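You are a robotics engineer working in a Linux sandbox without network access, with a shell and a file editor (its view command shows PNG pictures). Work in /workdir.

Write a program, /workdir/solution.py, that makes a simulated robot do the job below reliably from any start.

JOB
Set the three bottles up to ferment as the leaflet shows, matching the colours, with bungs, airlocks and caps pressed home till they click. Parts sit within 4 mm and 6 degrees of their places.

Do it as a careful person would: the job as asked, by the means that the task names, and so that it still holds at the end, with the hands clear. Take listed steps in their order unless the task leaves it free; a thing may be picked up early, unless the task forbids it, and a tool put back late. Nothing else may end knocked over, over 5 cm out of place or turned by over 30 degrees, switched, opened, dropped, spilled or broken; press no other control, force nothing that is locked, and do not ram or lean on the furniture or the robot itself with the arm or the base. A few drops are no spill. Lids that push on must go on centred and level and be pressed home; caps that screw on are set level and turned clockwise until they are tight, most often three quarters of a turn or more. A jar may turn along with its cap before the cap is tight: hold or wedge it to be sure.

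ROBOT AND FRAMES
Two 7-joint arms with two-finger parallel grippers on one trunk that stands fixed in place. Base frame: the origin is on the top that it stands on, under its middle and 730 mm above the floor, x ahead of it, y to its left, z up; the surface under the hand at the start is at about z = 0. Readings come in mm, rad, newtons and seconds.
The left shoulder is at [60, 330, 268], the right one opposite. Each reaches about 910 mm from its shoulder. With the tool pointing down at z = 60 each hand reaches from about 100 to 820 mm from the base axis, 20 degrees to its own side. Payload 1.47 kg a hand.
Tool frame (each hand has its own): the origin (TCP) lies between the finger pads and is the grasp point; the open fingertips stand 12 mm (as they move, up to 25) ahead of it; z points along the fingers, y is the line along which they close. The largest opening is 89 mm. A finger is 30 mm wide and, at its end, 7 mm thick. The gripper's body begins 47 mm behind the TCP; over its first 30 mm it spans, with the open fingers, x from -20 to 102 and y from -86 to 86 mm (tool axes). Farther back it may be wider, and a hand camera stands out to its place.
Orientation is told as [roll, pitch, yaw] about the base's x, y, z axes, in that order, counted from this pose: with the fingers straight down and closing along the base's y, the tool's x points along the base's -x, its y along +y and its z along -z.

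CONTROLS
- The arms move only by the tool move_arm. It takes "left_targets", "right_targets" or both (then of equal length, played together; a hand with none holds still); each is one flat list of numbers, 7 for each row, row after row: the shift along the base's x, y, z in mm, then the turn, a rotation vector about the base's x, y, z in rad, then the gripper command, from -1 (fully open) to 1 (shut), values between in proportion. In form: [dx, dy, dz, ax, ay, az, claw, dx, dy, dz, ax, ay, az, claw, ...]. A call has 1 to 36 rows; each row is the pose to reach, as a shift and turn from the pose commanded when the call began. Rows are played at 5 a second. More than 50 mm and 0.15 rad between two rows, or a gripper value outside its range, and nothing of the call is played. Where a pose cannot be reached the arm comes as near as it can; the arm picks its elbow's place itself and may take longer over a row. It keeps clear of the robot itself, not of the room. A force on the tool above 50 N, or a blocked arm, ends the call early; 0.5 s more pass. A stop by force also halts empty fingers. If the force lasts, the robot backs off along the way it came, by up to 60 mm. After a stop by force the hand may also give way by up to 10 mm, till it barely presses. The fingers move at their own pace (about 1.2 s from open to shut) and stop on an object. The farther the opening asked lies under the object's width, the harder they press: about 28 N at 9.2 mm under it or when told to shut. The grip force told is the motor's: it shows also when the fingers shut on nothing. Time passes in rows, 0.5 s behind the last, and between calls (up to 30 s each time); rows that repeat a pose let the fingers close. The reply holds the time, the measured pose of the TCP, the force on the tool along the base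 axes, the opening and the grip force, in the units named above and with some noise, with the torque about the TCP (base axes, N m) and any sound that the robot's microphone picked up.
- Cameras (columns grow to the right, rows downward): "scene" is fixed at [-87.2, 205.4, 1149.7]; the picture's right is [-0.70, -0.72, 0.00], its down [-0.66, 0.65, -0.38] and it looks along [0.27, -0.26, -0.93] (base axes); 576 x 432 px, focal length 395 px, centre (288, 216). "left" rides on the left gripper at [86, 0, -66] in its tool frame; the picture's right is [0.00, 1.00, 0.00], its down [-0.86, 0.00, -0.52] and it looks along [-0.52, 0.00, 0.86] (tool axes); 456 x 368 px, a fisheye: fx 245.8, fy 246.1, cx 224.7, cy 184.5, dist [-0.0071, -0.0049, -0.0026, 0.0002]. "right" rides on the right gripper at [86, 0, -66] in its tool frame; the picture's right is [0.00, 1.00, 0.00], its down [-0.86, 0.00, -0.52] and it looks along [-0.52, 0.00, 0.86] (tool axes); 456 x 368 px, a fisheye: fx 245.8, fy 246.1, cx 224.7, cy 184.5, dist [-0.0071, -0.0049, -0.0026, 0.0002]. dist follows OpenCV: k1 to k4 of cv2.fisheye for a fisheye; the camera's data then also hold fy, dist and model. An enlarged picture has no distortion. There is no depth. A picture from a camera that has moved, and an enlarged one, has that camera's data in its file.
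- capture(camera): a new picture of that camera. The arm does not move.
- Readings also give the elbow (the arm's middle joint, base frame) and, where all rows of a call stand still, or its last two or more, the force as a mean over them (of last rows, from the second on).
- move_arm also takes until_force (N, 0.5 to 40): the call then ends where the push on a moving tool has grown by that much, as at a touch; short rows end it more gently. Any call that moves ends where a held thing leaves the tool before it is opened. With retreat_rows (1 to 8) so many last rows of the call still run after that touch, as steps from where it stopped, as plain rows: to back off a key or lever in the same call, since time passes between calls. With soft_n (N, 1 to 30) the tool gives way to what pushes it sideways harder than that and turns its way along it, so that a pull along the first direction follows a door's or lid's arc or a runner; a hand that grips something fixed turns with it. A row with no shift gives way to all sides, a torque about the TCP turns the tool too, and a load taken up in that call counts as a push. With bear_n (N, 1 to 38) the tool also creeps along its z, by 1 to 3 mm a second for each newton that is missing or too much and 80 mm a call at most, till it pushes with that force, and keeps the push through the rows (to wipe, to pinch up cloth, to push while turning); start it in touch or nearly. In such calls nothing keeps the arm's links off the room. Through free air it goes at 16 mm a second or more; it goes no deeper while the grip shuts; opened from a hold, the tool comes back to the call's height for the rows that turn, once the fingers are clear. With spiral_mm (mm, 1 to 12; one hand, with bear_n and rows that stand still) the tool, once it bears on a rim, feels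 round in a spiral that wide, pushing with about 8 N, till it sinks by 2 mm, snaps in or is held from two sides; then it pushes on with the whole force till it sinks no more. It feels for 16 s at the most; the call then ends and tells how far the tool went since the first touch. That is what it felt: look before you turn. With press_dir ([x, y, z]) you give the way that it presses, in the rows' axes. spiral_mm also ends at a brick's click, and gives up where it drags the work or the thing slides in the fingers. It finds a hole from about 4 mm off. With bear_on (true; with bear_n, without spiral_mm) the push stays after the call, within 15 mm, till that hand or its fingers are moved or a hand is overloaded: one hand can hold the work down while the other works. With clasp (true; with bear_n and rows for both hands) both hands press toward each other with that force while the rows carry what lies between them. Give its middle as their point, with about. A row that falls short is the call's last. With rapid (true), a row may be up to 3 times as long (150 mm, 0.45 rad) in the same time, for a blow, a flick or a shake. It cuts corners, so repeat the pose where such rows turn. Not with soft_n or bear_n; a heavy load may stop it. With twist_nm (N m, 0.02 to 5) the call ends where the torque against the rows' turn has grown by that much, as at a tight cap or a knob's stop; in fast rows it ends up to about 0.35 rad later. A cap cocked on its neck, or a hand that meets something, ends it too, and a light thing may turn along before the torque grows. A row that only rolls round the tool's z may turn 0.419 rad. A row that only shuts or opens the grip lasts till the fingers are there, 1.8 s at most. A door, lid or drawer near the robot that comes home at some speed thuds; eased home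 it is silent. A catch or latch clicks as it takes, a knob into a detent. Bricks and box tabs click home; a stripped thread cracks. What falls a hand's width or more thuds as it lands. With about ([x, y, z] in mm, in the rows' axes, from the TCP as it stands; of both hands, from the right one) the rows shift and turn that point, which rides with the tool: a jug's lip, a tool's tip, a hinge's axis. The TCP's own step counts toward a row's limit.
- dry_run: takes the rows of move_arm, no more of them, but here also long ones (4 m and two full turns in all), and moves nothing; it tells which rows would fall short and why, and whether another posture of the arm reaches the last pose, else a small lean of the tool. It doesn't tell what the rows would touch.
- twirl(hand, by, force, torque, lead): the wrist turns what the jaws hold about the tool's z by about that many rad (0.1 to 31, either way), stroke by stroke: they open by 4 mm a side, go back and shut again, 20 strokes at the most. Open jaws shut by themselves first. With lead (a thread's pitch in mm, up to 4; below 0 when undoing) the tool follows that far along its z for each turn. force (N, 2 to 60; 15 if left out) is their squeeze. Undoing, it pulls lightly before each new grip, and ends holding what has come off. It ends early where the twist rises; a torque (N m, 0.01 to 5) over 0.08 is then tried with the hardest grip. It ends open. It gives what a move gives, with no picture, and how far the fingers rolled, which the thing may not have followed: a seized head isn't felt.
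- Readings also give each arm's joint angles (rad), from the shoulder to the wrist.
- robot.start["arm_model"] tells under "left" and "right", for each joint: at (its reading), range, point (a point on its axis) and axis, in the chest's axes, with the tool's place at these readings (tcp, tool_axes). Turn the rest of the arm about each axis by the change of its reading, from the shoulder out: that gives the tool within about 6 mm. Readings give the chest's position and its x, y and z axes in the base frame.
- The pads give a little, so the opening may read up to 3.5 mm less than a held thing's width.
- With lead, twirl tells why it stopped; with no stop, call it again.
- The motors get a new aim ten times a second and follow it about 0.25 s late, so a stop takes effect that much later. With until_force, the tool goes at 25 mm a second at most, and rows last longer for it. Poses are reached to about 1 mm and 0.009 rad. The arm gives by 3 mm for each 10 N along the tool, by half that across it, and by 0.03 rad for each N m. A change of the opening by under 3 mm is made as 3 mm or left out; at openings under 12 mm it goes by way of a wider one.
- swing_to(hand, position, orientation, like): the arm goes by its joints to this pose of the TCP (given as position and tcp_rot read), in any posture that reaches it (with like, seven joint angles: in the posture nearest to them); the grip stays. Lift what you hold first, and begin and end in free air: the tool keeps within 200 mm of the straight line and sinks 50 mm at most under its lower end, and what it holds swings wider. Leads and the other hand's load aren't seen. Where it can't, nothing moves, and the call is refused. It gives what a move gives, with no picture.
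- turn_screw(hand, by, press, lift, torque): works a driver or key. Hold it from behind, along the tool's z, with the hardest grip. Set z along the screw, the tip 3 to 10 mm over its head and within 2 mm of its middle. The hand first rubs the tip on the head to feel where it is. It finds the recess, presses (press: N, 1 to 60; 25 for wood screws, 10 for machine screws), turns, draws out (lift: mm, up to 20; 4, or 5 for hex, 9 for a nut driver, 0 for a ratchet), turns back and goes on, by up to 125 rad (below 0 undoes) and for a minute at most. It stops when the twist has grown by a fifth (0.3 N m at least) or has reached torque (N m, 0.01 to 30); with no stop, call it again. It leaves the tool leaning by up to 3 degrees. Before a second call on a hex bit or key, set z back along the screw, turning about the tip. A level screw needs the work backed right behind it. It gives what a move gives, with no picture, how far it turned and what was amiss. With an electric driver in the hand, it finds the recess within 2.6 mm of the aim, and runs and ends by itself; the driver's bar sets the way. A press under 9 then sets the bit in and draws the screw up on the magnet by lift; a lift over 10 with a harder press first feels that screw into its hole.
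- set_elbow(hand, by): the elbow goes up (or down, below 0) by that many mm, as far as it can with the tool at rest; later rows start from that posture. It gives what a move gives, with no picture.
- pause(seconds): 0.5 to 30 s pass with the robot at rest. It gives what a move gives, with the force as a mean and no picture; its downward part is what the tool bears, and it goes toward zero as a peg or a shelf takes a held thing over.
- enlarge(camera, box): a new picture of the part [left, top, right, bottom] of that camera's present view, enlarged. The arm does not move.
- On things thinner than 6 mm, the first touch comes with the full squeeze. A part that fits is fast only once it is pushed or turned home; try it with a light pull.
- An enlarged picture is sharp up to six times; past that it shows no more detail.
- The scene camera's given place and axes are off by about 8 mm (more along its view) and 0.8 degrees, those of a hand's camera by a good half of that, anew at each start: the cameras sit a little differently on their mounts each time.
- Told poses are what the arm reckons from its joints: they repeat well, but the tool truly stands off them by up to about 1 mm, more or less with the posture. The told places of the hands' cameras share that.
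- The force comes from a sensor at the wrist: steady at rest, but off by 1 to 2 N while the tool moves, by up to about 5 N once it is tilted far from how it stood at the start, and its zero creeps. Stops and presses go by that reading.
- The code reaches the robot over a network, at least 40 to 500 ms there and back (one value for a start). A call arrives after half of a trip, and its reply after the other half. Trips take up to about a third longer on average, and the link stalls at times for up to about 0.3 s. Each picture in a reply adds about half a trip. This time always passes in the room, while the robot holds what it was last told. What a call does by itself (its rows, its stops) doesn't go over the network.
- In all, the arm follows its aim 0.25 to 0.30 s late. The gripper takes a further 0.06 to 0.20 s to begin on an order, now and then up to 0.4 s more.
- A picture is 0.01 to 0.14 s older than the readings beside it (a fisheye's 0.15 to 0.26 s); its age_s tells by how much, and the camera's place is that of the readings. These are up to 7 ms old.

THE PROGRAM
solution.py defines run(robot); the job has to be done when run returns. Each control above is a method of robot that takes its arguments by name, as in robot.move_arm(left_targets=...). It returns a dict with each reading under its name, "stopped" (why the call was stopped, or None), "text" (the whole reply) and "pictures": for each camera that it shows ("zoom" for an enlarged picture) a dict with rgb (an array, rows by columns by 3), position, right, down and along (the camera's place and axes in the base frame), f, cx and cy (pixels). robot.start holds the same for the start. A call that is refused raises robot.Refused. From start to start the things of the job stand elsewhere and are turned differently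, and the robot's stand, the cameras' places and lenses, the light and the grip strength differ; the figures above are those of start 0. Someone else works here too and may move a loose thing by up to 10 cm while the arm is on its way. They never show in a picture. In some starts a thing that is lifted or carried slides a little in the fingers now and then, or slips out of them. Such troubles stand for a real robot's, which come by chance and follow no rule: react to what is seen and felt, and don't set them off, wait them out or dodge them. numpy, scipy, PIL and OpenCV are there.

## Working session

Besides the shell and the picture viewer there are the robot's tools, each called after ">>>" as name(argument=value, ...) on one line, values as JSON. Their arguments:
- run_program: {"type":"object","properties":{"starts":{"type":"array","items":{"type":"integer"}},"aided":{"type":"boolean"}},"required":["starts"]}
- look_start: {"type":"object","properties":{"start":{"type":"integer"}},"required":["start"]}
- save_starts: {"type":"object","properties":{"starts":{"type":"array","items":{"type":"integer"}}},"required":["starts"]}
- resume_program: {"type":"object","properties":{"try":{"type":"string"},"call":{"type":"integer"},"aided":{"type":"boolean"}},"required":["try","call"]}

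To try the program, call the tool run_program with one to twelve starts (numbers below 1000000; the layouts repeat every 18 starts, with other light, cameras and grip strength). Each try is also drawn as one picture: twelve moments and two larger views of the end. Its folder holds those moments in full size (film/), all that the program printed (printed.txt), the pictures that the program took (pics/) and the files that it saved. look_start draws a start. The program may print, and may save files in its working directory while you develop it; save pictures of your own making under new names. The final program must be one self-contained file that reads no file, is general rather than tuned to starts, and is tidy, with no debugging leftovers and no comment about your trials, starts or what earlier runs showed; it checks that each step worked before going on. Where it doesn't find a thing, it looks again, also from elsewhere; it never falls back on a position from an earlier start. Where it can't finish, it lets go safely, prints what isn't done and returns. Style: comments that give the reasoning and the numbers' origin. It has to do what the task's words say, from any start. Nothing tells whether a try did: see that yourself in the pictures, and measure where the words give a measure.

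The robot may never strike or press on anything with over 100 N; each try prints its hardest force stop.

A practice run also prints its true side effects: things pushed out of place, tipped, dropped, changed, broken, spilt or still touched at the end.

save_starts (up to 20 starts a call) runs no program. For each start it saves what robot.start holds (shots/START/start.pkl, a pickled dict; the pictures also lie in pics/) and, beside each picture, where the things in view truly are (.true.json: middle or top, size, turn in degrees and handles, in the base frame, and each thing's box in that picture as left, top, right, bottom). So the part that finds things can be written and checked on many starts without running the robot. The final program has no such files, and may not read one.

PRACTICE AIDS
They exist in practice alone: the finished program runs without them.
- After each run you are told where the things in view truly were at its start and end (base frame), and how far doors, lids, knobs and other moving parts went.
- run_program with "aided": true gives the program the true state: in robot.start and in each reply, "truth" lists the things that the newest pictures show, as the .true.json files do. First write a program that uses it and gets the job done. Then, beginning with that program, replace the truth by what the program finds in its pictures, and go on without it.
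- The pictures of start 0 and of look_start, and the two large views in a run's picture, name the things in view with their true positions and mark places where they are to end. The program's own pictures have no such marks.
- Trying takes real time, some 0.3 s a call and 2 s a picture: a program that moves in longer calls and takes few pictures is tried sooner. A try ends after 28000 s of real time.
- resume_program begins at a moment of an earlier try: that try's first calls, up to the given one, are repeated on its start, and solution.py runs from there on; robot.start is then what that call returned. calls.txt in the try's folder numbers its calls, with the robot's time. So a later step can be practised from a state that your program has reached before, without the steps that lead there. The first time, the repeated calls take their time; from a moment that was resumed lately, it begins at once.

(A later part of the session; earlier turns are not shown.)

```bash
cd /workdir; cat src/a_base.py src/b_things.py
```

```text
"""Set three bottles up to ferment, in the leaflet's order.

The hand cameras survey the top and are calibrated on the tray's rings. Every part is a
solid of revolution, so it is found by its colour in several views and then measured by
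fitting its outline. Each part is picked with a grasp that a clearance model allows,
measured again in the fingers together with its seat, lowered till it touches, and, if it
is a push fit, pressed with the fingertips till it clicks.

Lengths are in mm, forces in N, angles in rad unless degrees are named. Sizes of things
were measured in enlarged pictures; sizes of the hand come from its description and from
pictures that one hand took of the other.
"""
from contextlib import suppress
from dataclasses import dataclass, field, replace
from functools import cached_property, lru_cache
from itertools import permutations, product

import cv2
import numpy as np
from scipy.spatial.transform import Rotation

UP = np.array([0.0, 0.0, 1.0])
DEGREE = np.pi / 180


class Mishap(Exception):
    """A step did not work; the top has to be looked at again before going on."""


class Blocked(Mishap):
    """An arm could not go where it was to go; nothing on the top has changed."""


# ---------------------------------------------------------------------------- geometry

def length(v):
    return np.sqrt(np.einsum("...i,...i", v, v))


def unit(v):
    return v / np.maximum(length(v), 1e-9)[..., None]


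def wrap(angle):
    return (angle + np.pi) % (2 * np.pi) - np.pi


def turn(vector):
    """The rotation matrix of a rotation vector."""
    return Rotation.from_rotvec(vector).as_matrix()


def turn_between(a, b):
    """The rotation vector that takes the axes a to the axes b."""
    return Rotation.from_matrix(b @ np.swapaxes(a, -1, -2)).as_rotvec()


def angle_between(a, b):
    return np.arccos(np.clip(np.sum(a * b, axis=-1), -1, 1))


def level(heading):
    """The level unit vector with this heading."""
    return np.stack([np.cos(heading), np.sin(heading), np.zeros_like(heading)], -1)


def heading_of(v):
    return np.arctan2(v[..., 1], v[..., 0])


def axes_round(axis):
    """Some right-handed axes, as columns, whose z is the given axis."""
    x = unit(np.cross(axis, UP if abs(axis[2]) < 0.9 else [0.0, 1.0, 0.0]))
    return np.column_stack([x, np.cross(axis, x), axis])


def tool_axes(heading, tilt):
    """Tool axes, as columns, with the fingers closing along a level line.

    The camera sits on the side that heading names. With tilt 0 the fingers point down;
    above 0 they lean toward that side, which lifts the camera.
    """
    heading, tilt = np.broadcast_arrays(np.asarray(heading, float), np.asarray(tilt, float))
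    side, cos, sin = level(heading), np.cos(tilt)[..., None], np.sin(tilt)[..., None]
    x, z = side * cos + UP * sin, side * sin - UP * cos
    return np.stack([x, np.cross(z, x), z], -1)


def heading_and_tilt(axes):
    """The inverse of tool_axes."""
    heading = heading_of(axes[..., 1]) + np.pi / 2
    return wrap(heading), np.arctan2(np.sum(axes[..., 2] * level(heading), -1), -axes[..., 2, 2])


def grid(*values):
    """All combinations of the values, one flat array for each."""
    return [a.ravel() for a in np.meshgrid(*values, indexing="ij")]


# ---------------------------------------------------------------------------- the things

class Shape:
    """A solid of revolution round z, given by its profile of (radius, height) corners."""

    def __init__(self, *corners):
        self.profile = np.array(corners, float)
        self.radius, self.length = self.profile.max(0)
        self.sides = np.roll(self.profile, -1, 0) - self.profile
        self.normals = unit(self.sides[:, ::-1] * [1, -1])
        # A raster of the section, four cells a mm and shrunk by one, tells what is inside.
        raster = np.zeros((int(self.length * 4) + 17, int(self.radius * 4) + 9), np.uint8)
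        cv2.fillPoly(raster, [np.int32((self.profile + [0, 2]) * 64)], 1, shift=4)
        self.raster = cv2.erode(raster, np.ones((3, 3), np.uint8))

    def contains(self, points):
        rows, columns = self.raster.shape
        row = np.clip(np.round((points[..., 2] + 2) * 4), 0, rows - 1)
        column = np.minimum(np.round(np.hypot(points[..., 0], points[..., 1]) * 4), columns - 1)
        return self.raster[row.astype(int), column.astype(int)] > 0

    def outline(self, eye, gap=1.5):
        """Points and normals of the outline that is seen from the eye, in the shape's frame."""
        out, bearing = np.hypot(*eye[:2]), heading_of(eye)
        found = []  # rows of radius, height, angle, radial normal, axial normal
        for i, (corner, side, normal) in enumerate(zip(self.profile, self.sides, self.normals)):
            if corner[0] > 0:  # a corner shows where just one of its two faces is in view
                angle = np.linspace(0, 2 * np.pi, int(6.3 * corner[0] / gap) + 4, endpoint=False)
                sight = np.column_stack([out * np.cos(angle - bearing), 0 * angle + eye[2]])
                before, after = (sight - corner) @ self.normals[i - 1], (sight - corner) @ normal
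                shown = before * after < 0
                mixed = np.outer(abs(after), self.normals[i - 1]) + np.outer(abs(before), normal)
                found.append(np.column_stack([np.tile(corner, (len(angle), 1)), angle,
                                              unit(mixed)])[shown])
            if abs(normal[0]) > 1e-6 and corner[0] + side[0] / 2 > 0:  # a flank turns away
                cos = (corner[0] - normal[1] * (eye[2] - corner[1]) / normal[0]) / (out + 1e-6)
                if abs(cos) < 1:
                    seen_length = np.linalg.norm(side) * out / np.hypot(out, eye[2] - corner[1])
                    count = int(seen_length / gap) + 1
                    share, sign = grid((np.arange(count) + 0.5) / count, [-1, 1])
                    found.append(np.column_stack([corner + np.outer(share, side),
                                                  bearing + sign * np.arccos(cos),
                                                  np.tile(normal, (2 * count, 1))]))
        radius, height, angle, radial, axial = np.vstack(found).T
        points = level(angle) * radius[:, None] + np.outer(height, UP)
        normals = level(angle) * radial[:, None] + np.outer(axial, UP)
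        size = np.hypot(2 * self.radius, self.length)
        rays = points[:, None] + unit(eye - points)[:, None] * np.arange(-size, size, 2)[:, None]
        free = ~self.contains(rays).any(1)
        return points[free], normals[free]


class Panel:
    """A flat rectangle that reaches along z from the middle of its bottom edge."""

    def __init__(self, width, height):
        self.radius, self.length = width / 2, height

    def outline(self, eye, gap):
        x = np.arange(-self.radius, self.radius, 3 * gap)
        z, side = grid(np.arange(0, self.length, 3 * gap), [-1, 1])
        normals = np.vstack([np.outer(0 * x - 1, UP), np.outer(side, [1, 0, 0])])
        return np.column_stack([np.append(x, side * self.radius), np.zeros(len(normals)),
                                np.append(0 * x, z)]), normals


def turned(*corners):
    """A solid shape from its outer corners, bottom first."""
    return Shape((0, corners[0][1]), *corners, (0, corners[-1][1]))


@dataclass(eq=False)
class Kind:
    name: str
    family: str
    shape: Shape
    cue: str           # its colour
    rim: str           # what marks its outline: its colour, "white" or "glass" (any edge)
    drums: tuple       # (radius, from, to) of cylinders that enclose it
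    showy: tuple = ()  # the stretch of its axis that has the colour
    grips: tuple = ()  # (radius, height, how far the fingertips reach past), the best first


def bottle_kind(wine, neck):
    # The glass is frosted, so the wine's colour shows best round its surface.
    shape = turned((31, 0), (31, 95), (26.7, 111), (neck, 128), (neck, 150))
    return Kind(f"{wine} bottle", "bottle", shape, wine, "glass",
                ((31, 0, 113), (26, 113, 125), (neck, 125, 150)), (74, 98), ((neck, 141, 9),))


def bung_kind(colour, head):
    shape = turned((head - 4.5, 0), (head - 3.2, 5), (head - 3.2, 14), (head, 14), (head, 29.3),
                   (head - 0.7, 30))
    return Kind(f"{colour} bung", "bung", shape, colour, colour,
                ((head - 3.2, 0, 14), (head, 14, 30)), (0, 30),
                ((head, 22, 6), (head - 3.2, 8, 4)))


# The leaflet's colours, from the tray's left end to its right.
COLOURS = ("purple", "yellow", "green")
BOTTLES = [bottle_kind("plum", 19), bottle_kind("cider", 16.7), bottle_kind("gooseberry", 14.8)]
BUNGS = [bung_kind("purple", 19), bung_kind("yellow", 17), bung_kind("green", 15)]
AIRLOCK = Kind("airlock", "airlock",
               turned((2.6, 0), (4.3, 3), (4.3, 22), (12, 22), (16, 26), (16, 77)),
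               "white", "white", ((4.3, 0, 22), (16, 22, 77)), (22, 77),
               (*((16, height, 7) for height in (60, 50, 69, 40, 32)), (4.3, 5, 5)))
FLOAT = Kind("float", "float", turned((11, 0), (11, 46.3), (10.3, 47)), "blue", "blue",
             ((11, 0, 47),), (0, 47), ((11, 42, 5), (11, 23.5, 6), (11, 5, 5)))
CAP = Kind("cap", "cap", turned((19.3, 0), (19.3, 14.3), (18.6, 15)), "red", "red",
           ((19.3, 0, 15),), (0, 15), ((19.3, 7.5, 4.5),))
THERMOMETER = Kind("thermometer", "thermometer",
                   turned((3, 0), (5, 3), (5, 125), (7, 125), (7, 143)), "white", "glass",
                   ((5, 0, 125), (7, 125, 143)), (30, 121), ((7, 135, 7), (5, 95, 3)))
HOLLOW = (FLOAT, CAP)  # their outline is the same either way up
SLENDER = (AIRLOCK, THERMOMETER)  # they can't stand on their lower ends
RINGS = [Kind(f"{colour} ring", "ring",
              Shape((32.1, 0), (37.9, 0), (37.9, 25), (35.1, 25), (32.1, 22)), colour, colour,
              ((37.9, 0, 25),)) for colour in COLOURS]
# Only the socket's top face shines; its side looks like the wood.
SOCKET = Kind("socket", "socket", Shape((7.4, 0), (10.6, 0), (10.6, 0.2), (7.4, 0.2)),
              "yellow", "glass", ((10.6, -34, 0),))
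LEAFLET = Kind("leaflet", "leaflet", Panel(420, 297), "white", "white", ((210, 0, 297),))

TRAY_TOP = 18.0
RING_PITCH = 105.0
SOCKET_TOP = 52.0


@dataclass
class Seat:
    """Heights of a part's bottom end on its way into its place."""
    entry: float    # where it would stand on the rim, if it missed the hole
    release: float  # where it is let go
    home: float
    tolerance: float  # how far off the middle its chamfers still lead it in
    clicks: bool = False


# A push fit rests 1 to 2 mm over its home. The fingers cannot follow a float into the
# airlock, so it sinks the last 15 mm by itself.
SEATS = {"bottle": Seat(43, 18, 18, 3), "bung": Seat(168, 155, 154, 1.5, True),
         "airlock": Seat(184, 163, 162, 2.5, True), "float": Seat(239, 204, 189, 2),
         "cap": Seat(239, 232, 230, 1, True), "thermometer": Seat(SOCKET_TOP, 18, 18, 2)}


@dataclass(eq=False)
class Part:
    """A thing of some kind: the middle of its bottom end, and its axis toward the top end."""
    kind: Kind
    origin: np.ndarray
    axis: np.ndarray = field(default_factory=UP.copy)
    vetted: bool = False  # it is known not to be in the way of the steps before its own
    detours: int = 0      # how often it has been moved aside
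    pressed: bool = False  # it has clicked
    presses: int = 0

    def at(self, height):
        return self.origin + self.axis * height

    @property
    def middle(self):
        return self.at(self.kind.shape.length / 2)

    @property
    def heights(self):
        """Those of its lowest and its highest point."""
        spread = np.sqrt(max(0, 1 - self.axis[2] ** 2))
        ends = [self.at(height)[2] + side * radius * spread for radius, *span in self.kind.drums
                for height in span for side in (-1, 1)]
        return min(ends), max(ends)

    def take_pose(self, other):
        self.origin, self.axis = other.origin, other.axis

    def moved(self, shift=(0, 0, 0), twist=(0, 0, 0)):
        """The same thing shifted, and turned round its middle."""
        axis = turn(twist) @ self.axis
        origin = self.middle + shift - axis * self.kind.shape.length / 2
        return replace(self, origin=origin, axis=axis)

    def into(self, position, axes):
        """The same thing as told in a tool's frame."""
        return replace(self, origin=(self.origin - position) @ axes, axis=self.axis @ axes)

    def out_of(self, position, axes):
        """The inverse of into."""
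        return replace(self, origin=position + axes @ self.origin, axis=axes @ self.axis)

    def balls(self, margin):
        """Balls round its drums, for a thing that is carried."""
        out = []
        for radius, low, high in self.kind.drums:
            inset = min(radius * 0.6, (high - low) / 2)
            out += balls_on_line(self.at(low + inset), self.at(high - inset), radius, margin)
        return np.array(out)
```

```bash
cd /workdir; cat src/c_view.py src/d_arm.py
```

```text
# ---------------------------------------------------------------------------- pictures

# Hue, its spread (degrees) and the least saturation of each colour, once the picture has
# been divided by the grey of the bare top.
HUES = {"purple": (288, 22, 0.25), "yellow": (46, 9, 0.5), "green": (116, 24, 0.25),
        "red": (6, 8, 0.3), "blue": (209, 14, 0.25), "wood": (24, 8, 0.35),
        "plum": (338, 22, 0.15), "cider": (40, 7, 0.35), "gooseberry": (79, 14, 0.28)}
FAR = 1e4
COARSE = 4  # pixels to a cell of a picture's map of what hides what


def ramp(value, low, high):
    return np.clip((value - low) / (high - low), 0, 1)


def sample(image, pixels):
    """An image's values at many places, interpolated."""
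    flat = np.float32(pixels).reshape(-1, 2)
    padded = np.zeros((-(-len(flat) // 1024) * 1024 or 1024, 2), np.float32)
    padded[:len(flat)] = flat
    out = cv2.remap(image, padded.reshape(-1, 1024, 2), None, cv2.INTER_LINEAR,
                    borderMode=cv2.BORDER_REPLICATE)
    return out.reshape(len(padded), -1)[:len(flat)].reshape(pixels.shape[:-1] + image.shape[2:])


class View:
    """A picture of a hand's camera (a fisheye) or an enlarged part of one (a pinhole)."""

    def __init__(self, picture, arm, robot_balls=None):
        self.rgb, self.arm, self.robot_balls = picture["rgb"], arm, robot_balls
        self.size = np.array(self.rgb.shape[1::-1])
        self.told_place = np.array(picture["position"], float)
        u, _, vt = np.linalg.svd(np.array([picture[k] for k in ("right", "down", "along")]).T)
        self.told_axes = u @ vt
        self.focal = np.array([picture["f"], picture.get("fy", picture["f"])])
        self.centre = np.array([picture["cx"], picture["cy"]]) - 0.5
        self.bend = [*picture["dist"][::-1], 1] if picture.get("model") == "fisheye" else None
        self.maps, self.depth = {}, None
        self.remount(arm.mount)

    def remount(self, mount):
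        self.eye = self.told_place + self.told_axes @ mount[:3]
        self.axes = self.told_axes @ turn(mount[3:])

    def project(self, points):
        seen = (points - self.eye) @ self.axes
        if self.bend is None:
            return self.centre + self.focal * seen[..., :2] / np.maximum(seen[..., 2:], 1e-3)
        out = np.maximum(np.hypot(seen[..., :1], seen[..., 1:2]), 1e-9)
        angle = np.minimum(np.arctan2(out, seen[..., 2:]), 1.5)  # far outside the picture
        return self.centre + self.focal * seen[..., :2] / out * angle * np.polyval(self.bend,
                                                                                   angle ** 2)

    def holds(self, pixels, border=0):
        return ((pixels >= border) & (pixels <= self.size - 1 - border)).all(-1)

    @cached_property
    def image(self):
        """The picture with the bare top at 1, which takes out the light's level and cast."""
        return cv2.GaussianBlur(np.float32(self.rgb / self.arm.grey), (0, 0), 0.8)

    @cached_property
    def grain(self):
        """The usual change of colour over two pixels, in the picture's middle."""
        middle = self.image[40:-40:2, 40:-40]
        return np.median(length(middle[:, 2:] - middle[:, :-2])) + 0.002

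    def cue(self, name):
        """How much each pixel looks like this, from 0 to 1."""
        if name not in self.maps:
            hue, saturation, value = cv2.split(cv2.cvtColor(self.image, cv2.COLOR_RGB2HSV))
            if name == "light":
                self.maps[name] = self.image.min(2)
            elif name == "white":
                lightness = value / self.top_light(saturation, value)
                self.maps[name] = ramp(lightness, 1.05, 1.3) * ramp(saturation, 0.36, 0.2)
            else:
                middle, spread, least = HUES[name]
                off = np.abs((hue - middle + 180) % 360 - 180)
                self.maps[name] = (ramp(off, 1.4 * spread, 0.8 * spread)
                                   * ramp(saturation, 0.6 * least, 1.2 * least))
        return self.maps[name]

    def top_light(self, saturation, value):
        """The brightness of the bare top round each pixel; it varies by a third over the top."""
        saturation, value = saturation[::COARSE, ::COARSE], value[::COARSE, ::COARSE]
        blur = min(50 * self.focal[0] / self.eye[2] / COARSE, 40)  # 50 mm on the top
        bare = np.float32((saturation < 0.14) & (value > 0.6) & (self.depth > FAR / 2))
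        light = value
        for _ in range(4):  # white things count less in each round
            light = ((cv2.GaussianBlur(np.minimum(value, 1.08 * light) * bare, (0, 0), blur) + 0.002)
                     / (cv2.GaussianBlur(bare, (0, 0), blur) + 0.002))
        return cv2.resize(light, tuple(self.size))

    def rays(self):
        """The direction of each cell of COARSE pixels."""
        cells = np.dstack(np.meshgrid(*[np.arange(0, n, COARSE) for n in self.size]))
        flat = (cells - self.centre) / self.focal
        out = np.maximum(np.linalg.norm(flat, axis=2, keepdims=True), 1e-9)
        angle = np.arctan(out) if self.bend is None else out / np.polyval(self.bend, out ** 2)
        return np.dstack([flat / out * np.sin(angle), np.cos(angle)]) @ self.axes.T

    def screen(self, balls, boxes=()):
        """Note how far each ray gets before it meets the robot or one of these things."""
        rays = np.float32(self.rays())
        balls = np.vstack([self.robot_balls, *balls])
        offsets, radii = balls[:, :3] - self.eye, balls[:, 3] + np.minimum(balls[:, 4], 6)
        distances = np.linalg.norm(offsets, axis=1)
        self.depth = np.full(rays.shape[:2], FAR, np.float32)
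        self.maps.pop("white", None)
        for offset, radius, distance in zip(np.float32(offsets), radii, distances):
            if distance > radius + 18:  # nearer ones are the camera's own housing
                self.depth[(rays @ offset > np.sqrt(distance ** 2 - radius ** 2))
                           & (self.depth > distance)] = distance
        for box in boxes:
            start, way = (self.eye - box.centre) @ box.axes, rays @ box.axes + 1e-9
            sides = np.stack([(-start - box.half) / way, (-start + box.half) / way])
            near, far = sides.min(0).max(2), sides.max(0).min(2)
            self.depth = np.float32(np.where((near < far) & (near > 0),
                                             np.minimum(near, self.depth), self.depth))
        if self.bend is not None:  # the fisheye's corners are black
            self.depth[rays @ self.axes[:, 2] < np.cos(58 * DEGREE)] = 0

    def shows(self, points, pixels, beyond=0):
        """Which points lie in the picture with nothing before them, nor so far beyond."""
        shown = self.holds(pixels, 4)
        if self.depth is not None:
            column, row = np.int32(pixels[shown] / COARSE + 0.5).T
            distance = np.linalg.norm(points[shown] - self.eye, axis=-1)
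            shown[shown] = self.depth[row, column] > distance + beyond
        return shown

    def edges(self, points, normals, cue, reach):
        """Look for an edge within reach (mm) across each point of an outline.

        Gives the edge's pixel, the picture's direction across it divided by the pixels per
        mm, and a weight from 0 (no edge) to 1.
        """
        pixels = self.project(points)
        tangents = unit(np.cross(normals, points - self.eye))
        along = unit(self.project(points + 0.1 * tangents) - pixels)
        across = along[:, ::-1] * [1, -1]
        scale = np.sum((self.project(points + 0.1 * normals) - pixels) * across, 1) * 10
        across, scale = across * np.sign(scale)[:, None], np.maximum(np.abs(scale), 1e-3)
        half = int(np.ceil(reach * np.median(scale))) + 4
        offsets = np.arange(-half, half + 1)
        line = pixels[:, None] + across[:, None] * offsets[:, None]
        colours = sum(sample(self.image, line + along[:, None] * a) for a in (-1.5, 0, 1.5)) / 3
        strength = np.linalg.norm(colours[:, 4:-2] - colours[:, 2:-4], axis=2)
        if cue in ("white", "clear"):
            light = colours.min(2)
            strength = np.maximum(light[:, 2:-4] - light[:, 4:-2], 0)
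        elif cue != "glass":  # a change of colour counts only where the thing's own colour ends
            own = sample(self.cue(cue), line)
            strength = strength * np.maximum(own[:, :-6] - own[:, 6:], 0)
        offsets = offsets[3:-3]
        appeal = strength * np.exp(-(offsets / half) ** 2)
        if cue == "clear":  # a clear wall has two edges, and the outer one may be the fainter
            crest = strength >= cv2.dilate(strength, np.ones((1, 3), np.uint8))
            appeal = np.minimum(strength, 0.05) * crest * np.exp(-(offsets / half - 0.6) ** 2)
        best = appeal.argmax(1).clip(1, len(offsets) - 2)
        left, peak, right = (strength[np.arange(len(points)), best + k] for k in (-1, 0, 1))
        fine = np.clip((left - right) / np.minimum(2 * (left - 2 * peak + right), -1e-9), -0.5, 0.5)
        # Grain alone peaks at twice its median; the faintest edges of glass reach four times.
        weight = ramp(peak / self.grain, 2.2, 5) if cue == "glass" else ramp(peak, 0, 0.08)
        return pixels + across * (offsets[best] + fine)[:, None], across / scale[:, None], weight


def top_grey(views):
    """The colour of the bare top: the median over the middle of the work place."""
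    x, y = grid(np.arange(150, 600, 10), np.arange(-350, 550, 10))
    colours = []
    for view in views:
        pixels = view.project(np.column_stack([x, y, 0 * x]))
        colours.append(sample(view.rgb, pixels[view.holds(pixels, 40)]))
    return np.median(np.vstack(colours), 0)


def adjust(misses, weights, state, spread, tolerance):
    """One robust Gauss-Newton step; the state is drawn to 0 with the given spreads."""
    miss = misses(state)
    slope = np.column_stack([(misses(state + 1e-3 * step) - miss) * 1e3
                             for step in np.diag(spread)])
    change = np.zeros(len(state))
    for _ in range(6):
        weight = weights / (1 + ((miss + slope @ change) / tolerance) ** 2) ** 2
        change = np.linalg.solve(slope.T @ (slope * weight[:, None]) + np.eye(len(state)),
                                 -slope.T @ (weight * miss) - state / spread)
    return state + change * spread


def sight_outline(part, view, reach, cue=None):
    """The part's outline in its own frame, and the edges that the view shows along it."""
    axes = axes_round(part.axis)
    gap = max(1.5, 1.5 * np.linalg.norm(view.eye - part.middle) / view.focal[0])
    points, normals = part.kind.shape.outline((view.eye - part.origin) @ axes, gap)
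    points, normals = part.origin + points @ axes.T, normals @ axes.T
    shown = view.shows(points, view.project(points))
    if shown.sum() < 5:
        return None
    return (points[shown], *view.edges(points[shown], normals[shown], cue or part.kind.rim, reach))


def fit(part, views, shift, twist=0.0, reaches=(4, 2, 1), cue=None, axes=np.eye(3)):
    """Move a part so that its outline lies on the edges in the views.

    shift (mm) and twist (rad) tell how far off it may be along and round the given axes.
    Gives the part, and the share of its outline that lies on an edge.
    """
    spread = np.concatenate([np.ones(3) * shift, np.ones(3) * twist]) + 1e-6
    state, middle = np.zeros(6), part.middle

    def misses(state):
        rotation, centre = turn(axes @ state[3:]), middle + axes @ state[:3]
        return np.concatenate([np.sum((view.project(centre + arms @ rotation.T) - pixels) * across, 1)
                               for view, arms, pixels, across, _ in seen])

    for reach in reaches:
        now, seen = part.moved(axes @ state[:3], axes @ state[3:]), []
        for view in views:
            if sighting := sight_outline(now, view, reach, cue):
                seen.append((view, (sighting[0] - now.middle) @ turn(axes @ state[3:]), *sighting[1:]))
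        if not seen:
            return part, 0.0
        weights = np.concatenate([s[-1] for s in seen])
        # Half a pixel is as near as an edge can be told; the model's own error is 0.3 mm.
        pixel = np.linalg.norm(np.vstack([s[3] for s in seen]), axis=1)
        state = adjust(misses, weights, state, spread, np.maximum(0.3 + pixel / 2, reach / 3))
    support = np.mean(weights / (1 + (misses(state) / (0.6 + pixel / 2)) ** 4))
    return part.moved(axes @ state[:3], axes @ state[3:]), support


def fit_mount(views, ring):
    """Fit the camera's mount and a ring's place to views from several sides and heights.

    Gives the mount, and the median distance of the edges from the outline.
    """
    start = views[0].arm.mount

    def misses(state):
        for view in views:
            view.remount(start + state[:6])
        return np.concatenate([np.sum((view.project(points + state[6:]) - pixels) * across, 1)
                               for view, points, pixels, across, _ in seen])

    spread = np.array([5] * 3 + [DEGREE] * 3 + [8, 8, 0.01])
    state = np.zeros(len(spread))
    for reach in (10, 8, 6, 4, 3, 2, 1, 1):
        seen = []
        for view in views:
            view.remount(start + state[:6])
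            if sighting := sight_outline(ring.moved(state[6:]), view, reach):
                seen.append((view, sighting[0] - state[6:], *sighting[1:]))
        weights = np.concatenate([s[-1] for s in seen])
        state = adjust(misses, weights, state, spread, max(0.25, reach / 4))
    return start + state[:6], np.median(np.abs(misses(state))[weights > 0.5])


# ---------------------------------------------------------------------------- the arms

FULL_OPENING = 89.0
CAMERA = np.array([86.0, 0.0, -66.0])   # in the tool frame
REST_AXES = np.diag([-1.0, 1.0, -1.0])  # the tool's axes at roll = pitch = yaw = 0


def fingertip(opening):
    """How far the tips stand ahead of the TCP: 12 when open, more as the 55 mm links swing."""
    return np.sqrt(55 ** 2 - (opening / 2 - 9) ** 2) - 30


def balls_in_box(low, high, radius, margin):
    """Balls (x, y, z, radius, margin) that fill the skin of a box."""
    spans = [np.linspace(a + radius, b - radius, int(np.ceil((b - a) / radius / 1.6 - 0.25)))
             if b - a > 2 * radius else np.array([(a + b) / 2]) for a, b in zip(low, high)]
    centres = np.column_stack(grid(*spans))
    skin = ((centres == centres.min(0)) | (centres == centres.max(0))).any(1)
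    return [(*centre, radius, margin) for centre in centres[skin]]


def balls_on_line(start, end, radius, margin):
    count = int(np.linalg.norm(np.subtract(end, start)) / radius) + 2
    return [(*centre, radius, margin) for centre in np.linspace(start, end, count)]


# The margin that each ball wants round it grows with the distance from the fingertips,
# as does the error of its place. Housing, plug, camera and wrist, in the tool frame:
HAND_BODY = np.array(
    balls_in_box((-21, -50, -110), (30, 50, -47), 13, 7)
    + balls_in_box((-34, -46, -150), (36, 46, -100), 17, 8)
    + balls_in_box((-56, -17, -116), (-30, 17, -79), 10, 7)
    + balls_in_box((76, -15, -89), (106, 15, -55), 10, 6)
    + balls_on_line((40, 0, -112), (85, 0, -85), 11, 6)
    + balls_on_line((0, 0, -160), (0, 0, -255), 43, 10))
# A finger from its pad's tip: a plate 30 wide and 7 thick, a boss behind it, and the links.
FINGER = np.array(
    balls_in_box((-15, 0, -37), (15, 7, 0), 3.5, 1)
    + balls_on_line((0, 7, -16), (0, 9, -40), 7, 1.5)
    + balls_on_line((0, 16, -42), (0, 38, -74), 11, 4))


def finger_balls(opening):
    """Both fingers at one opening, or at each of many."""
    shift = np.stack(np.broadcast_arrays(0, opening / 2, fingertip(opening), 0, 0), -1)
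    one = FINGER + shift[..., None, :]
    return np.concatenate([one, one * [1, -1, 1, 1, 1]], -2)


def hand_balls(opening):
    return np.vstack([finger_balls(opening), HAND_BODY])


def carried(balls, position, axes):
    """Balls of the tool frame at many poses: an array (pose, ball, 5)."""
    out = np.array(np.broadcast_to(balls, (len(position), *balls.shape[-2:])))
    out[..., :3] = position[:, None] + balls[..., :3] @ np.swapaxes(axes, 1, 2)
    return out


class Chain:
    """The kinematics of one arm, from the model that the robot tells, for many postures."""

    def __init__(self, start, hand):
        model = start["arm_model"][hand]
        chest, axes = np.array(start["chest position"]), np.array(start["chest axes"])
        self.zero = np.array(model["at"])
        self.limits = np.array(model["range"])
        self.points = chest + np.array(model["point"]) @ axes
        self.directions = unit(np.array(model["axis"]) @ axes)
        self.tcp = chest + np.array(model["tcp"]) @ axes
        self.axes = (np.array(model["tool_axes"]) @ axes).T
        self.shoulder = self.points[0]
        self.foot = self.shoulder * [1, 1, 0]

    def forward(self, q):
        """TCP, tool axes, and each joint's point and direction."""
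        rotation, shift = np.tile(np.eye(3), (len(q), 1, 1)), np.zeros((len(q), 3))
        points, directions = [], []
        for point, direction, angle in zip(self.points, self.directions, (q - self.zero).T):
            points.append(rotation @ point + shift)
            directions.append(rotation @ direction)
            rotation = rotation @ turn(angle[:, None] * direction)
            shift = points[-1] - rotation @ point
        return (rotation @ self.tcp + shift, rotation @ self.axes,
                np.stack(points, 1), np.stack(directions, 1))

    def _improve(self, q, position, axes, free, spin):
        """One damped least-squares step; 300 mm of shift count as much as 1 rad."""
        tcp, now, points, directions = self.forward(q)
        rolls, z = directions, now[:, None, :, 2]
        if spin:
            miss = turn_between(now, axes)
        else:
            miss = np.cross(now[..., 2], axes[..., 2])
            rolls = directions - z * np.sum(directions * z, -1, keepdims=True)
        miss = np.hstack([(position - tcp) / 300, miss])
        slope = np.concatenate([np.cross(directions, tcp[:, None] - points) / 300, rolls], 2)
        slope = slope * np.array(free)[:, None]
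        gram = np.swapaxes(slope, 1, 2) @ slope + 3e-4 * np.eye(6)
        step = (slope @ np.linalg.solve(gram, miss[..., None]))[..., 0]
        step /= np.maximum(1, np.abs(step).max(1, keepdims=True) / 0.4)
        return q + step, np.linalg.norm(miss, axis=1) < 0.005

    def solve(self, position, axes):
        """The postures with the elbow straight up (third joint at 0), and which are valid."""
        wrist = position - 250 * axes[..., 2] - self.shoulder
        q = np.tile([0.0, 0.0, 0.0, 2.0, 0.0, 1.1, 0.0], (len(position), 1))
        q[:, 0] = heading_of(wrist) * np.sign(self.directions[0, 2])
        for _ in range(18):
            q, reached = self._improve(q, position, axes, [1, 1, 0, 1, 1, 1, 0], False)
        _, now, _, directions = self.forward(q)
        q[:, 6] = np.sum(turn_between(now, axes) * directions[:, 6], 1)
        q[:, 4] = wrap(q[:, 4])
        return q, reached & self.allows(q)

    def follow(self, q, position, axes):
        """The postures after a short straight move: the arm changes its joints least."""
        for _ in range(5):
            q, reached = self._improve(q, position, axes, [1] * 7, True)
        return q, reached & self.allows(q)

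    def allows(self, q):
        """Clear of the joints' limits, and of full stretch, which the elbow has at 0.35 rad."""
        inside = (q > self.limits[:, 0] + 0.1) & (q < self.limits[:, 1] - 0.1)
        return inside.all(1) & (q[:, 3] > 0.7)

    def strain(self, q):
        """A cost for postures near those bounds, where corrections may no longer fit in."""
        slack = np.minimum(q - self.limits[:, 0], self.limits[:, 1] - q).min(1)
        return 6 * np.maximum(0.45 - slack, 0) + 6 * np.maximum(1.2 - q[:, 3], 0)

    def link_balls(self, q):
        """Upper arm, forearm and wrist: an array (posture, ball, 5).

        The links are about 46 mm in radius, and step aside at the shoulder, the elbow and
        the wrist, along those joints' axes.
        """
        _, _, points, directions = self.forward(q)
        mirror = np.sign(self.directions[0, 2])
        shoulder, top, elbow, wrist, flange = (points[:, i] for i in (0, 2, 3, 4, 6))
        upper, fore = directions[:, 2] * mirror, directions[:, 4] * mirror
        aside = [directions[:, i] * mirror * step for i, step in ((1, 85), (3, -80), (5, -68))]
        corners = [shoulder, shoulder + aside[0], shoulder + aside[0] + 110 * upper,
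                   top - 130 * upper, top - 40 * upper, elbow, elbow + aside[1],
                   wrist - 280 * fore + aside[1], wrist - 260 * fore, wrist - 180 * fore,
                   wrist - 110 * fore, wrist - 70 * fore + aside[2], wrist + aside[2], wrist,
                   flange]
        centres = [c for a, b in zip(corners, corners[1:]) for c in (a, (a + b) / 2)]
        return np.dstack([np.stack(centres, 1), np.tile([48.0, 12.0], (len(q), len(centres), 1))])


class Link:
    """The robot, with its last readings and the sounds heard since they were last cleared."""

    def __init__(self, robot):
        self.robot, self.readings, self.sounds = robot, dict(robot.start), []

    def call(self, control, **arguments):
        try:
            reply = getattr(self.robot, control)(**arguments)
        except self.robot.Refused as refusal:
            raise Blocked(f"{control} was refused: {refusal}") from None
        self.readings.update(reply)
        if reply.get("heard"):
            self.sounds.append(str(reply["heard"]))
        return reply

    def clicked(self):
        return any(word in sound for sound in self.sounds for word in ("snap", "click"))


class Arm:
    """One arm with its hand and camera.

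    Rows count from the commanded pose, round which the measured one plays by 0.6 mm, so
    the commanded pose is kept here.
    """

    def __init__(self, link, name):
        self.link, self.name = link, name
        self.chain = Chain(link.robot.start, name)
        self.position, self.axes = self.measured()
        self.asked_opening = FULL_OPENING
        self.mount = np.zeros(6)  # the camera's error: shift and turn in its own axes
        self.grey = None          # the colour of the bare top in this camera
        self.load = None          # the part in the fingers, in the tool frame
        self.parked = None        # the posture in which it waits for the other arm
        self.way_out = None       # the height from which it has come down to a place
        self.still = False
        self.first_picture, self.first_pose = link.robot.start["pictures"][name], self.measured()

    def reading(self, key):
        return np.array(self.link.readings[f"{self.name}_{key}"], float)

    @property
    def posture(self):
        return self.reading("joint angles")

    @property
    def opening(self):
        return float(self.reading("width"))

    def measured(self):
        rotation = Rotation.from_euler("xyz", self.reading("tcp_rot")).as_matrix()
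        return self.reading("position"), rotation @ REST_AXES

    def carried(self):
        """The load in the base frame."""
        return self.load.out_of(*self.measured())

    def camera(self):
        """The data that a picture taken now would come with."""
        (position, axes), (first_position, first_axes) = self.measured(), self.first_pose
        rotation, first = axes @ first_axes.T, self.first_picture
        return {**first, **{key: rotation @ first[key] for key in ("right", "down", "along")},
                "position": position + rotation @ (first["position"] - first_position)}

    def rows(self, position, axes, step, hold):
        shift, twist = position - self.position, turn_between(self.axes, axes)
        count = int(max(np.linalg.norm(shift) / step, np.linalg.norm(twist) / 0.13)) + 1
        claw = float(np.clip(1 - 2 * self.asked_opening / FULL_OPENING, -1, 1))
        shares = [(i + 1) / count for i in range(count)] + [1] * hold
        return [float(v) for share in shares for v in (*shift * share, *twist * share, claw)]

    def move(self, position, axes=None, step=40, hold=0, until_force=None):
        """Go straight to a pose. With until_force, tells whether it ended at a touch."""
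        axes = self.axes if axes is None else axes
        step = max(step, length(position - self.position) / 32)  # 36 rows at most
        arguments = {f"{self.name}_targets": self.rows(position, axes, step, hold)}
        if until_force:
            arguments["until_force"] = until_force
        touched = self.arrive(self.link.call("move_arm", **arguments), position, axes, until_force)
        self.still = hold > 1 and not touched
        return touched

    def arrive(self, reply, position, axes, guarded=False):
        """Where the tool stops or falls short, the commanded pose is the one that it got to."""
        stop, self.still = reply["stopped"], False
        if stop and not guarded:
            self.link.call("pause", seconds=0.5)  # at full speed it overshoots, and comes back
            self.position, self.axes = self.measured()
            raise Mishap(str(stop).split(";")[0])
        there, its_axes = self.measured()
        short = length(there - position) > 10 or length(turn_between(its_axes, axes)) > 0.1
        self.position, self.axes = (there, its_axes) if stop or short else (position, axes)
        if short and not stop:
            raise Blocked(f"the {self.name} arm fell short of a pose")
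        return bool(stop)

    def settle(self):
        """Let the arm be still for longer than a picture's age."""
        if not self.still:
            self.move(self.position, hold=0)
            self.still = True

    def set_opening(self, opening):
        if opening != self.asked_opening:
            self.asked_opening = opening
            self.move(self.position)

    def swing(self, q, halvings=2):
        """Go to a posture by the joints, which leaves no doubt about elbow and wrist.

        A swing that is refused, as too wide or too near the robot, is made in halves. A
        quarter of one is so short that a straight move takes the same path.
        """
        position, axes = (a[0] for a in self.chain.forward(q[None])[:2])
        angles = Rotation.from_matrix(axes @ REST_AXES).as_euler("xyz")
        try:
            reply = self.link.call("swing_to", hand=self.name, position=position.tolist(),
                                   orientation=angles.tolist(), like=q.tolist())
        except Blocked:
            if halvings:
                self.swing((self.posture + q) / 2, halvings - 1)
                self.swing(q, halvings - 1)
            else:
                self.move(position, axes, step=20)
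        else:
            self.arrive(reply, position, axes)

    def balls(self):
        """The whole arm as it stands, without its load."""
        position, axes = self.measured()
        hand = carried(hand_balls(self.opening), position[None], axes[None])
        return np.vstack([hand[0], self.chain.link_balls(self.posture[None])[0]])
```

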